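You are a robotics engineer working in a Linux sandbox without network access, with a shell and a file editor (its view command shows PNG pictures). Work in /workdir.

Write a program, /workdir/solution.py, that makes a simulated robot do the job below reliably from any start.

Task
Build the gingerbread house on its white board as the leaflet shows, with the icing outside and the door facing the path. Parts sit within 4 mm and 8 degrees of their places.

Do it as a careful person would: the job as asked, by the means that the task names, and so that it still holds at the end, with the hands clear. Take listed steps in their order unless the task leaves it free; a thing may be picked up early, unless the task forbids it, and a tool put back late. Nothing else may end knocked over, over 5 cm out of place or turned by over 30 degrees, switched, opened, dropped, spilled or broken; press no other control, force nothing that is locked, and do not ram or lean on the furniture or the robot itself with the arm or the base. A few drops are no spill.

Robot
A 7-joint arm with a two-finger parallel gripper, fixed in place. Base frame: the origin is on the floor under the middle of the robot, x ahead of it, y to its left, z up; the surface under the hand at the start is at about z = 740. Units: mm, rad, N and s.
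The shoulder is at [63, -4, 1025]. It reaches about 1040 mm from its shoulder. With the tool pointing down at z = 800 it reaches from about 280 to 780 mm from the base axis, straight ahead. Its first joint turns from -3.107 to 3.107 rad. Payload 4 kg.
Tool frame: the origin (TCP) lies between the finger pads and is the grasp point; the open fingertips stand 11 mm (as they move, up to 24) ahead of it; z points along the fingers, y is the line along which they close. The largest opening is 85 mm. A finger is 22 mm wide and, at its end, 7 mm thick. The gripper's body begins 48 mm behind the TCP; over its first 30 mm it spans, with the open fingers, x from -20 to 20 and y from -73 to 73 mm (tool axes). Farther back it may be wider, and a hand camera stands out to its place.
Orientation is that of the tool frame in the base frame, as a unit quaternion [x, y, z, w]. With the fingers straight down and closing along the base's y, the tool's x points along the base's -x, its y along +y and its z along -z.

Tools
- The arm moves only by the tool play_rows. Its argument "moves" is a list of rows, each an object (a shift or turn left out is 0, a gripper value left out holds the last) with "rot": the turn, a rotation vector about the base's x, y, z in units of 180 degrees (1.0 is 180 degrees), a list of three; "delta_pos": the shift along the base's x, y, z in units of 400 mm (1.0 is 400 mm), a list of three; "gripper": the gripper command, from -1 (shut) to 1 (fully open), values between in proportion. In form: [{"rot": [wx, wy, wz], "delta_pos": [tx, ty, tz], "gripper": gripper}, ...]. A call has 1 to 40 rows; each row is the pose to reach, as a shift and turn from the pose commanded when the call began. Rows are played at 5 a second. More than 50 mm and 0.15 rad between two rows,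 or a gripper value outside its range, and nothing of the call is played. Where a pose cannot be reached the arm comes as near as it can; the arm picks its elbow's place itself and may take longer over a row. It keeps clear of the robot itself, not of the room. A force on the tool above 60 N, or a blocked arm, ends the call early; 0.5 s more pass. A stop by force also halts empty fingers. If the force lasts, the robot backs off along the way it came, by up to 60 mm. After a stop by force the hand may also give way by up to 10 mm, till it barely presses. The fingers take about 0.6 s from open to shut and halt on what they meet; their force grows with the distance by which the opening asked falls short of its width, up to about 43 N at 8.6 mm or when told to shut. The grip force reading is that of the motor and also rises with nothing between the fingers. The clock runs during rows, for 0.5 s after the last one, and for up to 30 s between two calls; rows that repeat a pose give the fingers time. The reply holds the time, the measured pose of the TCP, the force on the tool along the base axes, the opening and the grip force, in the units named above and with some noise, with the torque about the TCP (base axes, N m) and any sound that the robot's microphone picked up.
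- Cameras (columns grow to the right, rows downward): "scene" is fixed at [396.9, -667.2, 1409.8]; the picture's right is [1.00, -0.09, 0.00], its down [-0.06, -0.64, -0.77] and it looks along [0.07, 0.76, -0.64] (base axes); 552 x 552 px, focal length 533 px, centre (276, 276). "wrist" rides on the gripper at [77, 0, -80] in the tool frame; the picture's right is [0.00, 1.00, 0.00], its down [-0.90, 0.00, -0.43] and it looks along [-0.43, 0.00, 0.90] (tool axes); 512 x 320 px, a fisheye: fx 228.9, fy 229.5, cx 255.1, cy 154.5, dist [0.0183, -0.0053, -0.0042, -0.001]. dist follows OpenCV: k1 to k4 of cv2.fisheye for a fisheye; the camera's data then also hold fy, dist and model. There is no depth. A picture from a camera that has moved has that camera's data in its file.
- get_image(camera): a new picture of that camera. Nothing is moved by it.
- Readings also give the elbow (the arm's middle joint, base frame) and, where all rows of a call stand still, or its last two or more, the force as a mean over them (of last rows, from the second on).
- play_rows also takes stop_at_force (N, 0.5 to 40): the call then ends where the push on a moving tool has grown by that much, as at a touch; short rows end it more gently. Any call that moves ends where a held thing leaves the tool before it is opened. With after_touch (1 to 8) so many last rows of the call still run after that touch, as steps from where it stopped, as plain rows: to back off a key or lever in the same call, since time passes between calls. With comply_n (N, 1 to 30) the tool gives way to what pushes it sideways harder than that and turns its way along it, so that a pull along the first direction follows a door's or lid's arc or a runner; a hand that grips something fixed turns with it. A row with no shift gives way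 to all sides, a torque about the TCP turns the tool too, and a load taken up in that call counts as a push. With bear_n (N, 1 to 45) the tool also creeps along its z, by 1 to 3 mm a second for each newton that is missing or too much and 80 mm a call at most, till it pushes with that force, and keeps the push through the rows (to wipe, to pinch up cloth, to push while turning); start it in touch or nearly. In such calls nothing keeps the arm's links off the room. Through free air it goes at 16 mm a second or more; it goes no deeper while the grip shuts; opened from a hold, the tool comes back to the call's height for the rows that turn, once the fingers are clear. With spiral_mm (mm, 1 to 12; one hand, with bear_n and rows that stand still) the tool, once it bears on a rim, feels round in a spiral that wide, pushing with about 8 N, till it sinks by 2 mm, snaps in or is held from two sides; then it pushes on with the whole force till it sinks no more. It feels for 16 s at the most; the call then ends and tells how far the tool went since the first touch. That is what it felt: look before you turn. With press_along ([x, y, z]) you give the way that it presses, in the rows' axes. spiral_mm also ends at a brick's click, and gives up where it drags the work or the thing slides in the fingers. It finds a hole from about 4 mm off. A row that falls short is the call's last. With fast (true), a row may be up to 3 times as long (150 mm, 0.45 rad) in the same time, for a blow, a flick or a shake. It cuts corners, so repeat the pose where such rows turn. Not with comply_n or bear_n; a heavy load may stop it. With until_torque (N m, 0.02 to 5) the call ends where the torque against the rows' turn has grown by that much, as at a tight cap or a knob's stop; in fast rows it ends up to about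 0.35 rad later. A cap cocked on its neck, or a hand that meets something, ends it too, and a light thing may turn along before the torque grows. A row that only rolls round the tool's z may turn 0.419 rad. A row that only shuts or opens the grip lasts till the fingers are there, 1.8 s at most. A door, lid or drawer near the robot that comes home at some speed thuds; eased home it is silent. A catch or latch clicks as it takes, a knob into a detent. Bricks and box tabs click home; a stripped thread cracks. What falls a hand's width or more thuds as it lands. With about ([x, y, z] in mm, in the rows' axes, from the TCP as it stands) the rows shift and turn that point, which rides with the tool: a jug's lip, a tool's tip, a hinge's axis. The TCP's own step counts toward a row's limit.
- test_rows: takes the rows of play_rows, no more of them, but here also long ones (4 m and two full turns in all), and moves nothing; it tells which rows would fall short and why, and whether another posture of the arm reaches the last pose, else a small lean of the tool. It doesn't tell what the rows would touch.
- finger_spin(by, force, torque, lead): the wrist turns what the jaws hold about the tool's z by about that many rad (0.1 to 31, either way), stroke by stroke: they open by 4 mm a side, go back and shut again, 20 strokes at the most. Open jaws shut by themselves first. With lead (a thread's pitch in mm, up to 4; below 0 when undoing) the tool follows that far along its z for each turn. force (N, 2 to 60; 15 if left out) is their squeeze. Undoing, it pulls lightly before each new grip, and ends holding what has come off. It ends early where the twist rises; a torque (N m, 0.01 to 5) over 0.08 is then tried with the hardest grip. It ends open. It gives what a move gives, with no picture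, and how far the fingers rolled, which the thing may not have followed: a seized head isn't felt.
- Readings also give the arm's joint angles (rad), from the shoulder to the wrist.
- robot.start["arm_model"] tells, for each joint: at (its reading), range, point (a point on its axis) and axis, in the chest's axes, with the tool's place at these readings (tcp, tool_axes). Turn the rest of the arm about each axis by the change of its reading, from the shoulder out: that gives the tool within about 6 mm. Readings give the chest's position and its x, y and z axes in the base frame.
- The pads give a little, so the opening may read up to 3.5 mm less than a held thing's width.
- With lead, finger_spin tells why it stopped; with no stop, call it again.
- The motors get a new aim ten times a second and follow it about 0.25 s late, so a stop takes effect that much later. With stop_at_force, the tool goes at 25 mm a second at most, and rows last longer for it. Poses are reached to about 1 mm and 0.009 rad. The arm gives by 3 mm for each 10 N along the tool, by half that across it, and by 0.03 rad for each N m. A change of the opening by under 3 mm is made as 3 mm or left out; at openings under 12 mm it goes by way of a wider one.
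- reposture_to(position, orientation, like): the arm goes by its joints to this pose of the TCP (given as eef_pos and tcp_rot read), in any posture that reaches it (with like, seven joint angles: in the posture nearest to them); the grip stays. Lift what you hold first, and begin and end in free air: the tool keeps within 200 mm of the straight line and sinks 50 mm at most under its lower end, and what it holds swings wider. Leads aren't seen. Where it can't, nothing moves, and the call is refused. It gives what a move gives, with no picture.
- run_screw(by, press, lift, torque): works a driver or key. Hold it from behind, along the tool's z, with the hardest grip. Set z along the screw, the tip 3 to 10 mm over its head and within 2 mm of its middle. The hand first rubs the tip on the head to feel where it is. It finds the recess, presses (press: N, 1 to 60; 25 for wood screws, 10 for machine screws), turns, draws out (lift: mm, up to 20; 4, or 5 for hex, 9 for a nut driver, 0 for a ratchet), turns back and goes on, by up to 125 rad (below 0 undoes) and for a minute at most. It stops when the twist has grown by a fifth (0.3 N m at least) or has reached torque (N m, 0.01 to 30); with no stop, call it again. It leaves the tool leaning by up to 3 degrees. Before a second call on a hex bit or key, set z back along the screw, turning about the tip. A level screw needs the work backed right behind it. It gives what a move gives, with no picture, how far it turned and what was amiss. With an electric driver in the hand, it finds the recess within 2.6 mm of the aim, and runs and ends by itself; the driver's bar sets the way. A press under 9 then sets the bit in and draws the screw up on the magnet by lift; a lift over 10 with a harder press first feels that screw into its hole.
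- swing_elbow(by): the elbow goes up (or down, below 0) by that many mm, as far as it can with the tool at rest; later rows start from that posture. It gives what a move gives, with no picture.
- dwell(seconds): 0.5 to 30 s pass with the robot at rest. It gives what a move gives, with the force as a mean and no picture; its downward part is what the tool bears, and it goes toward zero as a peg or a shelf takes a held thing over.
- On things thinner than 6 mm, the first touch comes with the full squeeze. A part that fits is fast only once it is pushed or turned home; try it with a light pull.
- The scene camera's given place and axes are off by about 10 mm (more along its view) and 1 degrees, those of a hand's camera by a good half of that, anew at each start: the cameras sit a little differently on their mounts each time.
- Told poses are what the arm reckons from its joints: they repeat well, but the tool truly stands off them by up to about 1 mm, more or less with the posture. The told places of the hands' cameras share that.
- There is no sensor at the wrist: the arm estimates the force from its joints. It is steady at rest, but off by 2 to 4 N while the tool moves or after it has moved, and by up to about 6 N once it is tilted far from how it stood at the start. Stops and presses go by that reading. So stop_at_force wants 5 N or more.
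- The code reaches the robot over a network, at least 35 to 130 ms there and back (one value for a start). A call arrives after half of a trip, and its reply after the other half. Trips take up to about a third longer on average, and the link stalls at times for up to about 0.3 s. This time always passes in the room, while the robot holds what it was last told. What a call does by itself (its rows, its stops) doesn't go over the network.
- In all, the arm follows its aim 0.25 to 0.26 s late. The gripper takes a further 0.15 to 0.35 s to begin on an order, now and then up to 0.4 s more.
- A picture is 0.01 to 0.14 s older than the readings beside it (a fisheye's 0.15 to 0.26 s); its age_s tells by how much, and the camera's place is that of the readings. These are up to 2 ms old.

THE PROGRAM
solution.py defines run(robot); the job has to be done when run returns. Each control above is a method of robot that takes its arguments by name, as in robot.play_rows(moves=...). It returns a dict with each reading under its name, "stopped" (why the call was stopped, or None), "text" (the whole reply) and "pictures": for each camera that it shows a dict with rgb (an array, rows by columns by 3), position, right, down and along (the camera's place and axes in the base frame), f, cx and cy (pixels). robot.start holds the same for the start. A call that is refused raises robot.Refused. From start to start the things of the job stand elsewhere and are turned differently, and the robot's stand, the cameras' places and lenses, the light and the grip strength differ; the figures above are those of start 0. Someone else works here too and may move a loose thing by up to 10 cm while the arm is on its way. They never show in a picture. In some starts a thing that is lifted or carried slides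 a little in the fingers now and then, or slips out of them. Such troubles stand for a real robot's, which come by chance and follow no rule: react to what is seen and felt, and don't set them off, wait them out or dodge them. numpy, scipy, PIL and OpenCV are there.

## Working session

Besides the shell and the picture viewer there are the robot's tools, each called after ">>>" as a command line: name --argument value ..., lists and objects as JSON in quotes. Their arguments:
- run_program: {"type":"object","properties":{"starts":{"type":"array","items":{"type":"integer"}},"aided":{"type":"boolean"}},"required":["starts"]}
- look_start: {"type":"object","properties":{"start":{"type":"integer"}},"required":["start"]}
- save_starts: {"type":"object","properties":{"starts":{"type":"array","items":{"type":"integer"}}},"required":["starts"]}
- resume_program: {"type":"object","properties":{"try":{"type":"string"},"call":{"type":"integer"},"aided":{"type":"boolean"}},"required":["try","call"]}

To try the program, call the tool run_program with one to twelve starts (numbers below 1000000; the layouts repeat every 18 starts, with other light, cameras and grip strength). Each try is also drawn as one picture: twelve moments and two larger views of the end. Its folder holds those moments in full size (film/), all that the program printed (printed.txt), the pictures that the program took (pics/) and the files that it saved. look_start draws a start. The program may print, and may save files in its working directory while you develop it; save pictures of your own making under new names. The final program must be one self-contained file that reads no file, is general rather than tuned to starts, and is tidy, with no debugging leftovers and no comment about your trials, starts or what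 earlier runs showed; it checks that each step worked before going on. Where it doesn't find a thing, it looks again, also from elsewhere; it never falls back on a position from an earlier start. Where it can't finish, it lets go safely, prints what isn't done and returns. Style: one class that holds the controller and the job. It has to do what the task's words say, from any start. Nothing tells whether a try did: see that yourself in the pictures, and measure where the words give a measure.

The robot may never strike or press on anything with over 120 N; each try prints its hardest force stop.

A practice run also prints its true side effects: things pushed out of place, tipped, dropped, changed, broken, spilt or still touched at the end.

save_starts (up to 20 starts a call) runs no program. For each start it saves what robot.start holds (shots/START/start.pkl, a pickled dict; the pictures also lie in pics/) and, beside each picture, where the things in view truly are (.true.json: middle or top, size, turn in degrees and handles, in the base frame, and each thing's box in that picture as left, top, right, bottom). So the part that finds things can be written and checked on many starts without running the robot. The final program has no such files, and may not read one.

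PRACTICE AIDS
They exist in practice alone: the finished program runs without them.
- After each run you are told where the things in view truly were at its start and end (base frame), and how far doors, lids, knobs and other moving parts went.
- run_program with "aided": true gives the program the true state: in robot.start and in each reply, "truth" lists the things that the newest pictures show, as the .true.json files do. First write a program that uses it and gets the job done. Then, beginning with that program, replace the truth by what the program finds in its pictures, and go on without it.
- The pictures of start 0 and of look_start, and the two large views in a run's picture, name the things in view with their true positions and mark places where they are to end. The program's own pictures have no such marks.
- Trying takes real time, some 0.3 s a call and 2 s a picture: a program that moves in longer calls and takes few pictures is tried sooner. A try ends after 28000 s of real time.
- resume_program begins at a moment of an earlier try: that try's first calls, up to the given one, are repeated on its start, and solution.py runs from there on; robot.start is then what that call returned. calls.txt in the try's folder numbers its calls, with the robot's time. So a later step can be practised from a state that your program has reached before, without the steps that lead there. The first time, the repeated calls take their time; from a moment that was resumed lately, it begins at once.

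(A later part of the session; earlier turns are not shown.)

>>> run_program --starts '[122,123,124,125,126,127,128,129,130,131,132,133]'

```text
start 122: the program ran to its end; ended at 791 s after 372 calls; force stops 0; side effects: none; picture: runs/065_start122/film.png
truly, at the start (base frame, mm): slotted house board middle [532.0, -1.0, 750.0], turned 87.0 degrees; gingerbread window gable middle [658.0, 320.0, 807.0], turned -78.0 degrees; gingerbread door gable middle [599.0, 307.0, 807.0], turned -78.0 degrees; gingerbread wall middle [540.0, 294.0, 783.0], turned -78.0 degrees; gingerbread roof middle [581.0, -307.0, 768.0], turned -78.0 degrees; gingerbread fir tree middle [414.0, 309.0, 784.0], turned -78.0 degrees; peppermint stick middle [651.0, -231.0, 781.0], turned -78.0 degrees; gingerbread wall middle [482.0, 281.0, 783.0], turned -78.0 degrees; gingerbread roof middle [443.0, -339.0, 768.0], turned -166.0 degrees; gingerbread fir tree middle [432.0, 227.0, 784.0], turned -78.0 degrees; peppermint stick middle [677.0, -348.0, 781.0], turned -78.0 degrees; gingerbread chimney middle [693.0, -148.0, 767.0], turned -53.0 degrees; wall rack middle [540.0, 294.0, 748.0], turned -78.0 degrees
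truly, at the end (base frame, mm): slotted house board middle [533.0, -1.0, 750.0], turned 87.0 degrees; gingerbread window gable middle [461.0, 2.0, 811.0], turned -93.0 degrees; gingerbread door gable middle [568.0, -3.0, 811.0], turned 88.0 degrees; gingerbread wall middle [512.0, -52.0, 787.0], turned -3.0 degrees; gingerbread roof middle [513.0, -43.0, 851.0], turned -3.0 degrees; gingerbread fir tree middle [592.0, 94.0, 788.0], turned 88.0 degrees; peppermint stick middle [611.0, -41.0, 785.0], turned -63.0 degrees; gingerbread wall middle [517.0, 51.0, 787.0], turned 177.0 degrees; gingerbread roof middle [516.0, 41.0, 851.0], turned 177.0 degrees; gingerbread fir tree middle [582.0, -103.0, 788.0], turned 87.0 degrees; peppermint stick middle [614.0, 30.0, 785.0], turned 88.0 degrees; gingerbread chimney middle [515.0, -1.0, 882.0], turned -93.0 degrees; leaflet middle [867.0, -15.0, 873.0], turned -98.0 degrees; roof rack middle [542.0, -316.0, 748.0], turned -78.0 degrees; wall rack middle [540.0, 294.0, 748.0], turned -78.0 degrees
The house is built.

start 123: the program ran to its end; ended at 845 s after 431 calls; force stops 0; side effects: none; picture: runs/065_start123/film.png
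truly, at the start (base frame, mm): slotted house board middle [654.0, -10.0, 750.0], turned -3.0 degrees; gingerbread window gable middle [714.0, 239.0, 807.0], turned -117.0 degrees; gingerbread door gable middle [661.0, 266.0, 807.0], turned -117.0 degrees; gingerbread wall middle [607.0, 292.0, 783.0], turned -117.0 degrees; gingerbread roof middle [655.0, -230.0, 768.0], turned -91.0 degrees; gingerbread fir tree middle [519.0, 384.0, 784.0], turned -117.0 degrees; peppermint stick middle [741.0, -172.0, 781.0], turned -91.0 degrees; gingerbread wall middle [553.0, 319.0, 783.0], turned -117.0 degrees; gingerbread roof middle [498.0, -293.0, 768.0], turned 55.0 degrees; gingerbread fir tree middle [481.0, 309.0, 784.0], turned -117.0 degrees; peppermint stick middle [738.0, -292.0, 781.0], turned -91.0 degrees; gingerbread chimney middle [833.0, -188.0, 767.0], turned 59.0 degrees; wall rack middle [607.0, 292.0, 748.0], turned -117.0 degrees
truly, at the end (base frame, mm): slotted house board middle [654.0, -10.0, 750.0], turned -3.0 degrees; gingerbread window gable middle [658.0, 62.0, 811.0], turned 177.0 degrees; gingerbread door gable middle [652.0, -45.0, 811.0], turned -3.0 degrees; gingerbread wall middle [604.0, 11.0, 787.0], turned -93.0 degrees; gingerbread roof middle [613.0, 11.0, 851.0], turned -93.0 degrees; gingerbread fir tree middle [750.0, -71.0, 788.0], turned -3.0 degrees; peppermint stick middle [685.0, -92.0, 785.0], turned -33.0 degrees; gingerbread roof middle [697.0, 6.0, 851.0], turned 87.0 degrees; gingerbread fir tree middle [552.0, -58.0, 788.0], turned -3.0 degrees; peppermint stick middle [613.0, -87.0, 785.0], turned 27.0 degrees; gingerbread chimney middle [655.0, 9.0, 882.0], turned -3.0 degrees; wall rack middle [607.0, 293.0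, 748.0], turned -117.0 degrees; roof rack middle [615.0, -229.0, 748.0], turned -91.0 degrees; leaflet middle [950.0, 70.0, 873.0], turned -90.0 degrees
The house is built.

start 124: the program ran to its end; ended at 1015 s after 439 calls; force stops 0; side effects: none; picture: runs/065_start124/film.png
truly, at the start (base frame, mm): slotted house board middle [636.0, -6.0, 750.0], turned -165.0 degrees; gingerbread window gable middle [732.0, 344.0, 807.0], turned -80.0 degrees; gingerbread door gable middle [672.0, 334.0, 807.0], turned -80.0 degrees; gingerbread wall middle [613.0, 324.0, 783.0], turned -80.0 degrees; gingerbread roof middle [648.0, -261.0, 768.0], turned -79.0 degrees; gingerbread fir tree middle [488.0, 345.0, 784.0], turned -80.0 degrees; peppermint stick middle [721.0, -186.0, 781.0], turned -79.0 degrees; gingerbread wall middle [554.0, 314.0, 783.0], turned -80.0 degrees; gingerbread roof middle [526.0, -369.0, 768.0], turned -31.0 degrees; gingerbread fir tree middle [502.0, 262.0, 784.0], turned -80.0 degrees; peppermint stick middle [743.0, -304.0, 781.0], turned -79.0 degrees; gingerbread chimney middle [822.0, -210.0, 767.0], turned 117.0 degrees; wall rack middle [613.0, 324.0, 748.0], turned -80.0 degrees
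truly, at the end (base frame, mm): slotted house board middle [636.0, -5.0, 750.0], turned -165.0 degrees; gingerbread window gable middle [654.0, -74.0, 811.0], turned 15.0 degrees; gingerbread door gable middle [626.0, 29.0, 811.0], turned -165.0 degrees; gingerbread wall middle [591.0, -36.0, 787.0], turned -75.0 degrees; gingerbread roof middle [599.0, -34.0, 851.0], turned -75.0 degrees; gingerbread fir tree middle [525.0, 21.0, 788.0], turned -165.0 degrees; peppermint stick middle [579.0, 62.0, 785.0], turned -43.0 degrees; gingerbread roof middle [681.0, -12.0, 851.0], turned 105.0 degrees; gingerbread chimney middle [640.0, -23.0, 882.0], turned -165.0 degrees; roof rack middle [609.0, -269.0, 748.0], turned -79.0 degrees; leaflet middle [954.0, 41.0, 873.0], turned -92.0 degrees
The house is built.

start 125: the program ran to its end; ended at 740 s after 361 calls; force stops 0; side effects: none; picture: runs/065_start125/film.png
truly, at the start (base frame, mm): slotted house board middle [602.0, 110.0, 750.0], turned -107.0 degrees; gingerbread window gable middle [740.0, 375.0, 807.0], turned -90.0 degrees; gingerbread door gable middle [680.0, 375.0, 807.0], turned -90.0 degrees; gingerbread wall middle [620.0, 375.0, 783.0], turned -90.0 degrees; gingerbread roof middle [616.0, -282.0, 766.0], turned 76.0 degrees; gingerbread fir tree middle [500.0, 417.0, 784.0], turned -90.0 degrees; peppermint stick middle [705.0, -124.0, 781.0], turned -91.0 degrees; gingerbread wall middle [560.0, 375.0, 783.0], turned -90.0 degrees; gingerbread roof middle [463.0, -252.0, 768.0], turned -152.0 degrees; gingerbread fir tree middle [500.0, 333.0, 784.0], turned -90.0 degrees; peppermint stick middle [702.0, -244.0, 781.0], turned -91.0 degrees; gingerbread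 chimney middle [789.0, -42.0, 767.0], turned 155.0 degrees; roof rack middle [579.0, -180.0, 748.0], turned -91.0 degrees
truly, at the end (base frame, mm): slotted house board middle [603.0, 110.0, 750.0], turned -107.0 degrees; gingerbread window gable middle [671.0, 89.0, 811.0], turned 73.0 degrees; gingerbread door gable middle [570.0, 120.0, 811.0], turned -107.0 degrees; gingerbread wall middle [635.0, 154.0, 787.0], turned 163.0 degrees; gingerbread roof middle [633.0, 145.0, 851.0], turned 163.0 degrees; gingerbread fir tree middle [579.0, 220.0, 788.0], turned -107.0 degrees; peppermint stick middle [537.0, 168.0, 785.0], turned -47.0 degrees; gingerbread roof middle [608.0, 64.0, 851.0], turned -17.0 degrees; gingerbread fir tree middle [522.0, 32.0, 788.0], turned -107.0 degrees; peppermint stick middle [516.0, 99.0, 785.0], turned -47.0 degrees; gingerbread chimney middle [621.0, 104.0, 882.0], turned -107.0 degrees; wall rack middle [620.0, 375.0, 748.0], turned -90.0 degrees; roof rack middle [579.0, -180.0, 748.0], turned -91.0 degrees
The house is built.

start 126: the program ran to its end; ended at 807 s after 386 calls; force stops 0; side effects: none; picture: runs/065_start126/film.png
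truly, at the start (base frame, mm): slotted house board middle [532.0, 155.0, 750.0], turned 55.0 degrees; gingerbread window gable middle [602.0, 445.0, 807.0], turned -86.0 degrees; gingerbread door gable middle [542.0, 442.0, 807.0], turned -86.0 degrees; gingerbread wall middle [482.0, 438.0, 783.0], turned -86.0 degrees; gingerbread roof middle [564.0, -139.0, 768.0], turned -77.0 degrees; gingerbread fir tree middle [360.0, 472.0, 784.0], turned -86.0 degrees; peppermint stick middle [634.0, -62.0, 781.0], turned -77.0 degrees; gingerbread wall middle [422.0, 434.0, 783.0], turned -86.0 degrees; gingerbread roof middle [426.0, -261.0, 768.0], turned -138.0 degrees; gingerbread fir tree middle [365.0, 388.0, 784.0], turned -86.0 degrees; peppermint stick middle [661.0, -179.0, 781.0], turned -77.0 degrees; gingerbread chimney middle [749.0, -99.0, 767.0], turned -90.0 degrees; wall rack middle [482.0, 438.0, 748.0], turned -86.0 degrees
truly, at the end (base frame, mm): slotted house board middle [532.0, 155.0, 750.0], turned 55.0 degrees; gingerbread window gable middle [474.0, 196.0, 811.0], turned -125.0 degrees; gingerbread door gable middle [561.0, 135.0, 811.0], turned 55.0 degrees; gingerbread roof middle [541.0, 200.0, 851.0], turned 145.0 degrees; gingerbread fir tree middle [520.0, 42.0, 788.0], turned 55.0 degrees; peppermint stick middle [577.0, 79.0, 785.0], turned -65.0 degrees; gingerbread wall middle [488.0, 123.0, 787.0], turned -35.0 degrees; gingerbread roof middle [493.0, 131.0, 851.0], turned -35.0 degrees; gingerbread fir tree middle [634.0, 204.0, 788.0], turned 55.0 degrees; peppermint stick middle [618.0, 139.0, 785.0], turned -35.0 degrees; gingerbread chimney middle [517.0, 166.0, 882.0], turned -125.0 degrees; leaflet middle [843.0, 197.0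, 873.0], turned -80.0 degrees; roof rack middle [525.0, -148.0, 748.0], turned -77.0 degrees; wall rack middle [482.0, 438.0, 748.0], turned -86.0 degrees
The house is built.

start 127: the program ran to its end; ended at 540 s after 139 calls; force stops 0; side effects: none; picture: runs/065_start127/film.png
truly, at the start (base frame, mm): slotted house board middle [508.0, 170.0, 750.0], turned 103.0 degrees; gingerbread window gable middle [663.0, 454.0, 807.0], turned -84.0 degrees; gingerbread door gable middle [603.0, 448.0, 807.0], turned -84.0 degrees; gingerbread wall middle [544.0, 441.0, 783.0], turned -84.0 degrees; gingerbread roof middle [584.0, -200.0, 768.0], turned 86.0 degrees; gingerbread fir tree middle [420.0, 471.0, 784.0], turned -84.0 degrees; peppermint stick middle [669.0, -60.0, 781.0], turned -87.0 degrees; gingerbread wall middle [484.0, 435.0, 783.0], turned -84.0 degrees; gingerbread roof middle [439.0, -169.0, 768.0], turned -165.0 degrees; gingerbread fir tree middle [429.0, 387.0, 784.0], turned -84.0 degrees; peppermint stick middle [675.0, -180.0, 781.0], turned -87.0 degrees; gingerbread chimney middle [815.0, -86.0, 767.0], turned -42.0 degrees; roof rack middle [547.0, -127.0, 748.0], turned -87.0 degrees
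truly, at the end (base frame, mm): slotted house board middle [508.0, 170.0, 750.0], turned 103.0 degrees; gingerbread window gable middle [438.0, 154.0, 811.0], turned -77.0 degrees; gingerbread door gable middle [603.0, 448.0, 807.0], turned -84.0 degrees; gingerbread wall middle [544.0, 441.0, 783.0], turned -84.0 degrees; gingerbread roof middle [584.0, -200.0, 768.0], turned 86.0 degrees; gingerbread fir tree middle [420.0, 471.0, 784.0], turned -84.0 degrees; peppermint stick middle [669.0, -60.0, 781.0], turned -87.0 degrees; gingerbread wall middle [484.0, 435.0, 783.0], turned -84.0 degrees; gingerbread roof middle [439.0, -169.0, 768.0], turned -165.0 degrees; gingerbread fir tree middle [429.0, 387.0, 784.0], turned -84.0 degrees; peppermint stick middle [675.0, -180.0, 781.0], turned -87.0 degrees; gingerbread chimney middle [815.0, -86.0, 767.0], turned -42.0 degrees; wall rack middle [544.0, 441.0, 748.0], turned -84.0 degrees
Stopped: the window gable has fallen and is nowhere to be seen.
Not done: window gable, door gable, wall, wall, tree, tree, roof, roof, chimney, stick, stick.

start 128: the program ran to its end; ended at 810 s after 389 calls; force stops 0; side effects: none; picture: runs/065_start128/film.png
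truly, at the start (base frame, mm): slotted house board middle [604.0, 119.0, 750.0], turned -74.0 degrees; gingerbread window gable middle [613.0, 439.0, 807.0], turned -76.0 degrees; gingerbread door gable middle [555.0, 425.0, 807.0], turned -76.0 degrees; gingerbread wall middle [497.0, 410.0, 783.0], turned -76.0 degrees; gingerbread roof middle [552.0, -197.0, 768.0], turned 78.0 degrees; gingerbread fir tree middle [370.0, 422.0, 784.0], turned -76.0 degrees; peppermint stick middle [642.0, -143.0, 781.0], turned -88.0 degrees; gingerbread wall middle [439.0, 396.0, 783.0], turned -76.0 degrees; gingerbread roof middle [374.0, -163.0, 768.0], turned -103.0 degrees; gingerbread fir tree middle [391.0, 341.0, 784.0], turned -76.0 degrees; peppermint stick middle [646.0, -263.0, 781.0], turned -88.0 degrees; gingerbread chimney middle [706.0, -93.0, 767.0], turned -179.0 degrees; roof rack middle [519.0, -207.0, 748.0], turned -88.0 degrees
truly, at the end (base frame, mm): slotted house board middle [604.0, 119.0, 750.0], turned -74.0 degrees; gingerbread window gable middle [673.0, 139.0, 811.0], turned 106.0 degrees; gingerbread door gable middle [570.0, 110.0, 811.0], turned -74.0 degrees; gingerbread roof middle [611.0, 165.0, 851.0], turned -164.0 degrees; gingerbread fir tree middle [578.0, 9.0, 788.0], turned -75.0 degrees; peppermint stick middle [537.0, 63.0, 785.0], turned -75.0 degrees; gingerbread wall middle [608.0, 174.0, 787.0], turned -165.0 degrees; gingerbread roof middle [633.0, 84.0, 851.0], turned 16.0 degrees; gingerbread fir tree middle [525.0, 199.0, 788.0], turned -74.0 degrees; peppermint stick middle [517.0, 132.0, 785.0], turned -58.0 degrees; gingerbread chimney middle [621.0, 125.0, 882.0], turned -74.0 degrees; wall rack middle [497.0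, 410.0, 748.0], turned -76.0 degrees; leaflet middle [859.0, 131.0, 873.0], turned -90.0 degrees
The house is built.

start 129: the program ran to its end; ended at 691 s after 348 calls; force stops 0; side effects: none; picture: runs/065_start129/film.png
truly, at the start (base frame, mm): slotted house board middle [647.0, 104.0, 750.0], turned 93.0 degrees; gingerbread window gable middle [719.0, 418.0, 807.0], turned -83.0 degrees; gingerbread door gable middle [659.0, 411.0, 807.0], turned -83.0 degrees; gingerbread wall middle [600.0, 403.0, 783.0], turned -83.0 degrees; gingerbread roof middle [627.0, -164.0, 768.0], turned -95.0 degrees; gingerbread fir tree middle [475.0, 430.0, 784.0], turned -83.0 degrees; peppermint stick middle [717.0, -111.0, 781.0], turned -95.0 degrees; gingerbread wall middle [540.0, 395.0, 783.0], turned -83.0 degrees; gingerbread roof middle [476.0, -152.0, 768.0], turned 150.0 degrees; gingerbread fir tree middle [486.0, 346.0, 784.0], turned -83.0 degrees; peppermint stick middle [707.0, -231.0, 781.0], turned -95.0 degrees; gingerbread chimney middle [784.0, -106.0, 767.0], turned -81.0 degrees; wall rack middle [600.0, 403.0, 748.0], turned -83.0 degrees
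truly, at the end (base frame, mm): slotted house board middle [647.0, 104.0, 750.0], turned 93.0 degrees; gingerbread window gable middle [576.0, 101.0, 811.0], turned -87.0 degrees; gingerbread door gable middle [683.0, 106.0, 811.0], turned 93.0 degrees; gingerbread wall middle [632.0, 51.0, 787.0], turned 3.0 degrees; gingerbread roof middle [632.0, 61.0, 851.0], turned 3.0 degrees; gingerbread fir tree middle [697.0, 205.0, 788.0], turned 93.0 degrees; peppermint stick middle [729.0, 71.0, 785.0], turned -87.0 degrees; gingerbread roof middle [628.0, 145.0, 851.0], turned -177.0 degrees; gingerbread fir tree middle [707.0, 7.0, 788.0], turned 92.0 degrees; peppermint stick middle [726.0, 144.0, 785.0], turned -58.0 degrees; gingerbread chimney middle [630.0, 103.0, 882.0], turned -87.0 degrees; leaflet middle [959.0, 0.0, 873.0], turned -77.0 degrees; roof rack middle [587.0, -161.0, 748.0], turned -95.0 degrees; wall rack middle [600.0, 403.0, 748.0], turned -83.0 degrees
The house is built.

start 130: the program ran to its end; ended at 1608 s after 627 calls; force stops 0; side effects: none; picture: runs/065_start130/film.png
truly, at the start (base frame, mm): slotted house board middle [548.0, 51.0, 750.0], turned -100.0 degrees; gingerbread window gable middle [689.0, 382.0, 807.0], turned -82.0 degrees; gingerbread door gable middle [629.0, 373.0, 807.0], turned -82.0 degrees; gingerbread wall middle [570.0, 365.0, 783.0], turned -82.0 degrees; gingerbread roof middle [598.0, -236.0, 768.0], turned -91.0 degrees; gingerbread fir tree middle [445.0, 390.0, 784.0], turned -82.0 degrees; peppermint stick middle [684.0, -177.0, 781.0], turned -91.0 degrees; gingerbread wall middle [511.0, 356.0, 783.0], turned -82.0 degrees; gingerbread roof middle [441.0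, -321.0, 768.0], turned -1.0 degrees; gingerbread fir tree middle [457.0, 306.0, 784.0], turned -82.0 degrees; peppermint stick middle [682.0, -297.0, 781.0], turned -91.0 degrees; gingerbread chimney middle [766.0, -111.0, 767.0], turned -83.0 degrees; roof rack middle [558.0, -235.0, 748.0], turned -91.0 degrees
truly, at the end (base frame, mm): slotted house board middle [548.0, 51.0, 750.0], turned -100.0 degrees; gingerbread window gable middle [618.0, 37.0, 811.0], turned 79.0 degrees; gingerbread door gable middle [513.0, 57.0, 811.0], turned -100.0 degrees; gingerbread wall middle [576.0, 98.0, 787.0], turned 170.0 degrees; gingerbread roof middle [574.0, 89.0, 851.0], turned 169.0 degrees; gingerbread fir tree middle [477.0, -37.0, 788.0], turned -100.0 degrees; peppermint stick middle [463.0, 30.0, 785.0], turned -71.0 degrees; gingerbread roof middle [559.0, 6.0, 851.0], turned -11.0 degrees; gingerbread fir tree middle [513.0, 159.0, 788.0], turned -100.0 degrees; peppermint stick middle [476.0, 100.0, 785.0], turned -41.0 degrees; gingerbread chimney middle [567.0, 47.0, 882.0], turned -101.0 degrees; roof rack middle [558.0, -235.0, 748.0], turned -91.0 degrees; leaflet middle [877.0, 154.0, 873.0], turned -95.0 degrees
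The house is built.

start 131: the program ran to its end; ended at 778 s after 385 calls; force stops 0; side effects: none; picture: runs/065_start131/film.png
truly, at the start (base frame, mm): slotted house board middle [640.0, 149.0, 750.0], turned 33.0 degrees; gingerbread window gable middle [729.0, 480.0, 807.0], turned -76.0 degrees; gingerbread door gable middle [671.0, 466.0, 807.0], turned -76.0 degrees; gingerbread wall middle [612.0, 451.0, 783.0], turned -76.0 degrees; gingerbread roof middle [645.0, -132.0, 768.0], turned -88.0 degrees; gingerbread fir tree middle [486.0, 463.0, 784.0], turned -76.0 degrees; peppermint stick middle [728.0, -69.0, 781.0], turned -88.0 degrees; gingerbread wall middle [554.0, 437.0, 783.0], turned -76.0 degrees; gingerbread roof middle [494.0, -180.0, 768.0], turned -63.0 degrees; gingerbread fir tree middle [506.0, 381.0, 784.0], turned -76.0 degrees; peppermint stick middle [732.0, -189.0, 781.0], turned -88.0 degrees; gingerbread chimney middle [805.0, -61.0, 767.0], turned 159.0 degrees; roof rack middle [605.0, -133.0, 748.0], turned -88.0 degrees
truly, at the end (base frame, mm): slotted house board middle [640.0, 149.0, 750.0], turned 33.0 degrees; gingerbread window gable middle [601.0, 209.0, 811.0], turned -147.0 degrees; gingerbread door gable middle [659.0, 119.0, 811.0], turned 33.0 degrees; gingerbread roof middle [595.0, 141.0, 851.0], turned -57.0 degrees; gingerbread fir tree middle [587.0, 49.0, 788.0], turned 33.0 degrees; peppermint stick middle [654.0, 63.0, 785.0], turned -87.0 degrees; gingerbread roof middle [666.0, 187.0, 851.0], turned 123.0 degrees; gingerbread fir tree middle [753.0, 157.0, 788.0], turned 33.0 degrees; peppermint stick middle [714.0, 102.0, 785.0], turned -57.0 degrees; gingerbread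 chimney middle [631.0, 165.0, 882.0], turned -147.0 degrees; roof rack middle [605.0, -133.0, 748.0], turned -88.0 degrees; leaflet middle [941.0, 219.0, 873.0], turned -96.0 degrees; wall rack middle [579.0, 433.0, 748.0], turned -94.0 degrees
The house is built.

start 132: the program ran to its end; ended at 804 s after 395 calls; force stops 0; side effects: none; picture: runs/065_start132/film.png
truly, at the start (base frame, mm): slotted house board middle [508.0, 28.0, 750.0], turned 19.0 degrees; gingerbread window gable middle [639.0, 370.0, 807.0], turned -79.0 degrees; gingerbread door gable middle [580.0, 358.0, 807.0], turned -79.0 degrees; gingerbread wall middle [521.0, 346.0, 783.0], turned -79.0 degrees; gingerbread roof middle [573.0, -258.0, 768.0], turned -87.0 degrees; gingerbread fir tree middle [395.0, 364.0, 784.0], turned -79.0 degrees; peppermint stick middle [655.0, -193.0, 781.0], turned -87.0 degrees; gingerbread wall middle [462.0, 335.0, 783.0], turned -79.0 degrees; gingerbread roof middle [427.0, -283.0, 768.0], turned -27.0 degrees; gingerbread fir tree middle [412.0, 282.0, 784.0], turned -79.0 degrees; peppermint stick middle [662.0, -313.0, 781.0], turned -87.0 degrees; gingerbread chimney middle [781.0, -188.0, 767.0], turned -11.0 degrees; wall rack middle [521.0, 346.0, 748.0], turned -79.0 degrees; leaflet middle [856.0, 175.0, 873.0], turned -75.0 degrees
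truly, at the end (base frame, mm): slotted house board middle [508.0, 28.0, 750.0], turned 19.0 degrees; gingerbread window gable middle [485.0, 96.0, 811.0], turned -161.0 degrees; gingerbread door gable middle [520.0, -5.0, 811.0], turned 19.0 degrees; gingerbread roof middle [462.0, 32.0, 851.0], turned -71.0 degrees; gingerbread fir tree middle [433.0, -56.0, 788.0], turned 19.0 degrees; peppermint stick middle [569.0, -36.0, 785.0], turned -70.0 degrees; gingerbread wall middle [453.0, 29.0, 787.0], turned -71.0 degrees; gingerbread roof middle [542.0, 59.0, 851.0], turned 109.0 degrees; gingerbread fir tree middle [620.0, 9.0, 788.0], turned 19.0 degrees; peppermint stick middle [501.0, -59.0, 785.0], turned -71.0 degrees; gingerbread chimney middle [502.0, 45.0, 882.0], turned 19.0 degrees; roof rack middle [533.0, -260.0, 748.0], turned -87.0 degrees; leaflet middle [856.0, 175.0, 873.0], turned -75.0 degrees
The house is built.

start 133: the program ran to its end; ended at 680 s after 347 calls; force stops 0; side effects: none; picture: runs/065_start133/film.png
truly, at the start (base frame, mm): slotted house board middle [537.0, 122.0, 750.0], turned -7.0 degrees; gingerbread window gable middle [662.0, 362.0, 807.0], turned -89.0 degrees; gingerbread door gable middle [602.0, 360.0, 807.0], turned -89.0 degrees; gingerbread wall middle [542.0, 359.0, 783.0], turned -89.0 degrees; gingerbread roof middle [585.0, -116.0, 768.0], turned -93.0 degrees; gingerbread fir tree middle [421.0, 398.0, 784.0], turned -89.0 degrees; peppermint stick middle [673.0, -62.0, 781.0], turned -93.0 degrees; gingerbread wall middle [482.0, 358.0, 783.0], turned -89.0 degrees; gingerbread roof middle [460.0, -109.0, 768.0], turned -93.0 degrees; gingerbread fir tree middle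 [423.0, 314.0, 784.0], turned -89.0 degrees; peppermint stick middle [666.0, -182.0, 781.0], turned -93.0 degrees; gingerbread chimney middle [725.0, -120.0, 767.0], turned 119.0 degrees; roof rack middle [545.0, -114.0, 748.0], turned -93.0 degrees
truly, at the end (base frame, mm): slotted house board middle [537.0, 122.0, 750.0], turned -7.0 degrees; gingerbread window gable middle [546.0, 193.0, 811.0], turned 173.0 degrees; gingerbread door gable middle [532.0, 87.0, 811.0], turned -7.0 degrees; gingerbread wall middle [590.0, 133.0, 787.0], turned 83.0 degrees; gingerbread roof middle [581.0, 135.0, 851.0], turned 83.0 degrees; gingerbread fir tree middle [628.0, 55.0, 788.0], turned -7.0 degrees; peppermint stick middle [562.0, 38.0, 785.0], turned -97.0 degrees; gingerbread wall middle [488.0, 147.0, 787.0], turned -98.0 degrees; gingerbread roof middle [497.0, 146.0, 851.0], turned -97.0 degrees; gingerbread fir tree middle [432.0, 80.0, 788.0], turned -7.0 degrees; peppermint stick middle [491.0, 48.0, 785.0], turned -67.0 degrees; gingerbread chimney middle [539.0, 141.0, 882.0], turned 173.0 degrees; roof rack middle [545.0, -114.0, 748.0], turned -93.0 degrees
The house is built.
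```

```bash
cd /workdir; ls; ls runs | tail -15; ls runs/065_start127; cat runs/065_start127/printed.txt; wc -l ginger.py solution.py
```

```text
__pycache__
addcase.py
ba.py
blocked_gable.pkl
blocked_tree.pkl
cmp
cols.pkl
dbg.py
dev.py
dev_wrapper.py
e1.py
e10.py
e11.py
e12.py
e13.py
e14.py
e15.py
e16.py
e17.py
e18.py
e19.py
e2.py
e20.py
e3.py
e4.py
e5.py
e6.py
e7.py
e70.py
e8.py
e80.py
e81.py
e82.py
e83.py
e84.py
e85.py
e86.py
e9.py
ed.py
endv.py
ev.py
ev2.py
exp.json
exp1.py
explib.py
fallen
fastroom.py
final.py
ginger.py
he14.npy
hook_letgo.py
judge.py
lay.py
leaf.pkl
mkfinal.py
o1.txt
o2.txt
old
pics
plantest.py
probe.py
probe_state.py
prof
replay.py
replay1.pkl
replay2.pkl
replay3.pkl
replay4.pkl
replay89.py
resume.json
runs
sh.py
sheet.py
shots
show.py
sl.sh
slides.py
solution.py
start0
state89.pkl
states.pkl
summ.py
t10.py
t11.py
t12.py
t13.py
t14.py
t15.py
t16.py
t20.pkl
t20.py
t21.py
t22.py
t23.py
t30.py
t31.py
t32.py
t32_a.pkl
t32_b.pkl
t32a.txt
t33.py
t34.py
t35.py
t40.py
t41.py
t42.py
t43.py
t44.py
t50.py
t51.py
t52.py
t53.py
t54.py
t55.py
t56.py
t57.py
t58.py
t58_new.txt
t58_new2.txt
t58_old.txt
t59.py
t60.py
t61.py
t62.py
t63.py
t64.py
t65.py
t66.py
t67.py
t68.py
t69.py
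t70.py
t71.py
t72.py
t73.py
t74.py
t75.py
t76.py
t77.py
t80.py
t81.py
t82.py
t83.py
t84.py
t85.py
t86.py
truth.py
v
v8794.png
v89.png
v89b.png
vis.py
064_start3
064_start4
064_start9
065_start122
065_start123
065_start124
065_start125
065_start126
065_start127
065_start128
065_start129
065_start130
065_start131
065_start132
065_start133
calls.txt
film
film.png
pics
printed.txt
solution.py
Stopped: the window gable has fallen and is nowhere to be seen.
Not done: window gable, door gable, wall, wall, tree, tree, roof, roof, chimney, stick, stick.
  1821 ginger.py
  1788 solution.py
  3609 total
```

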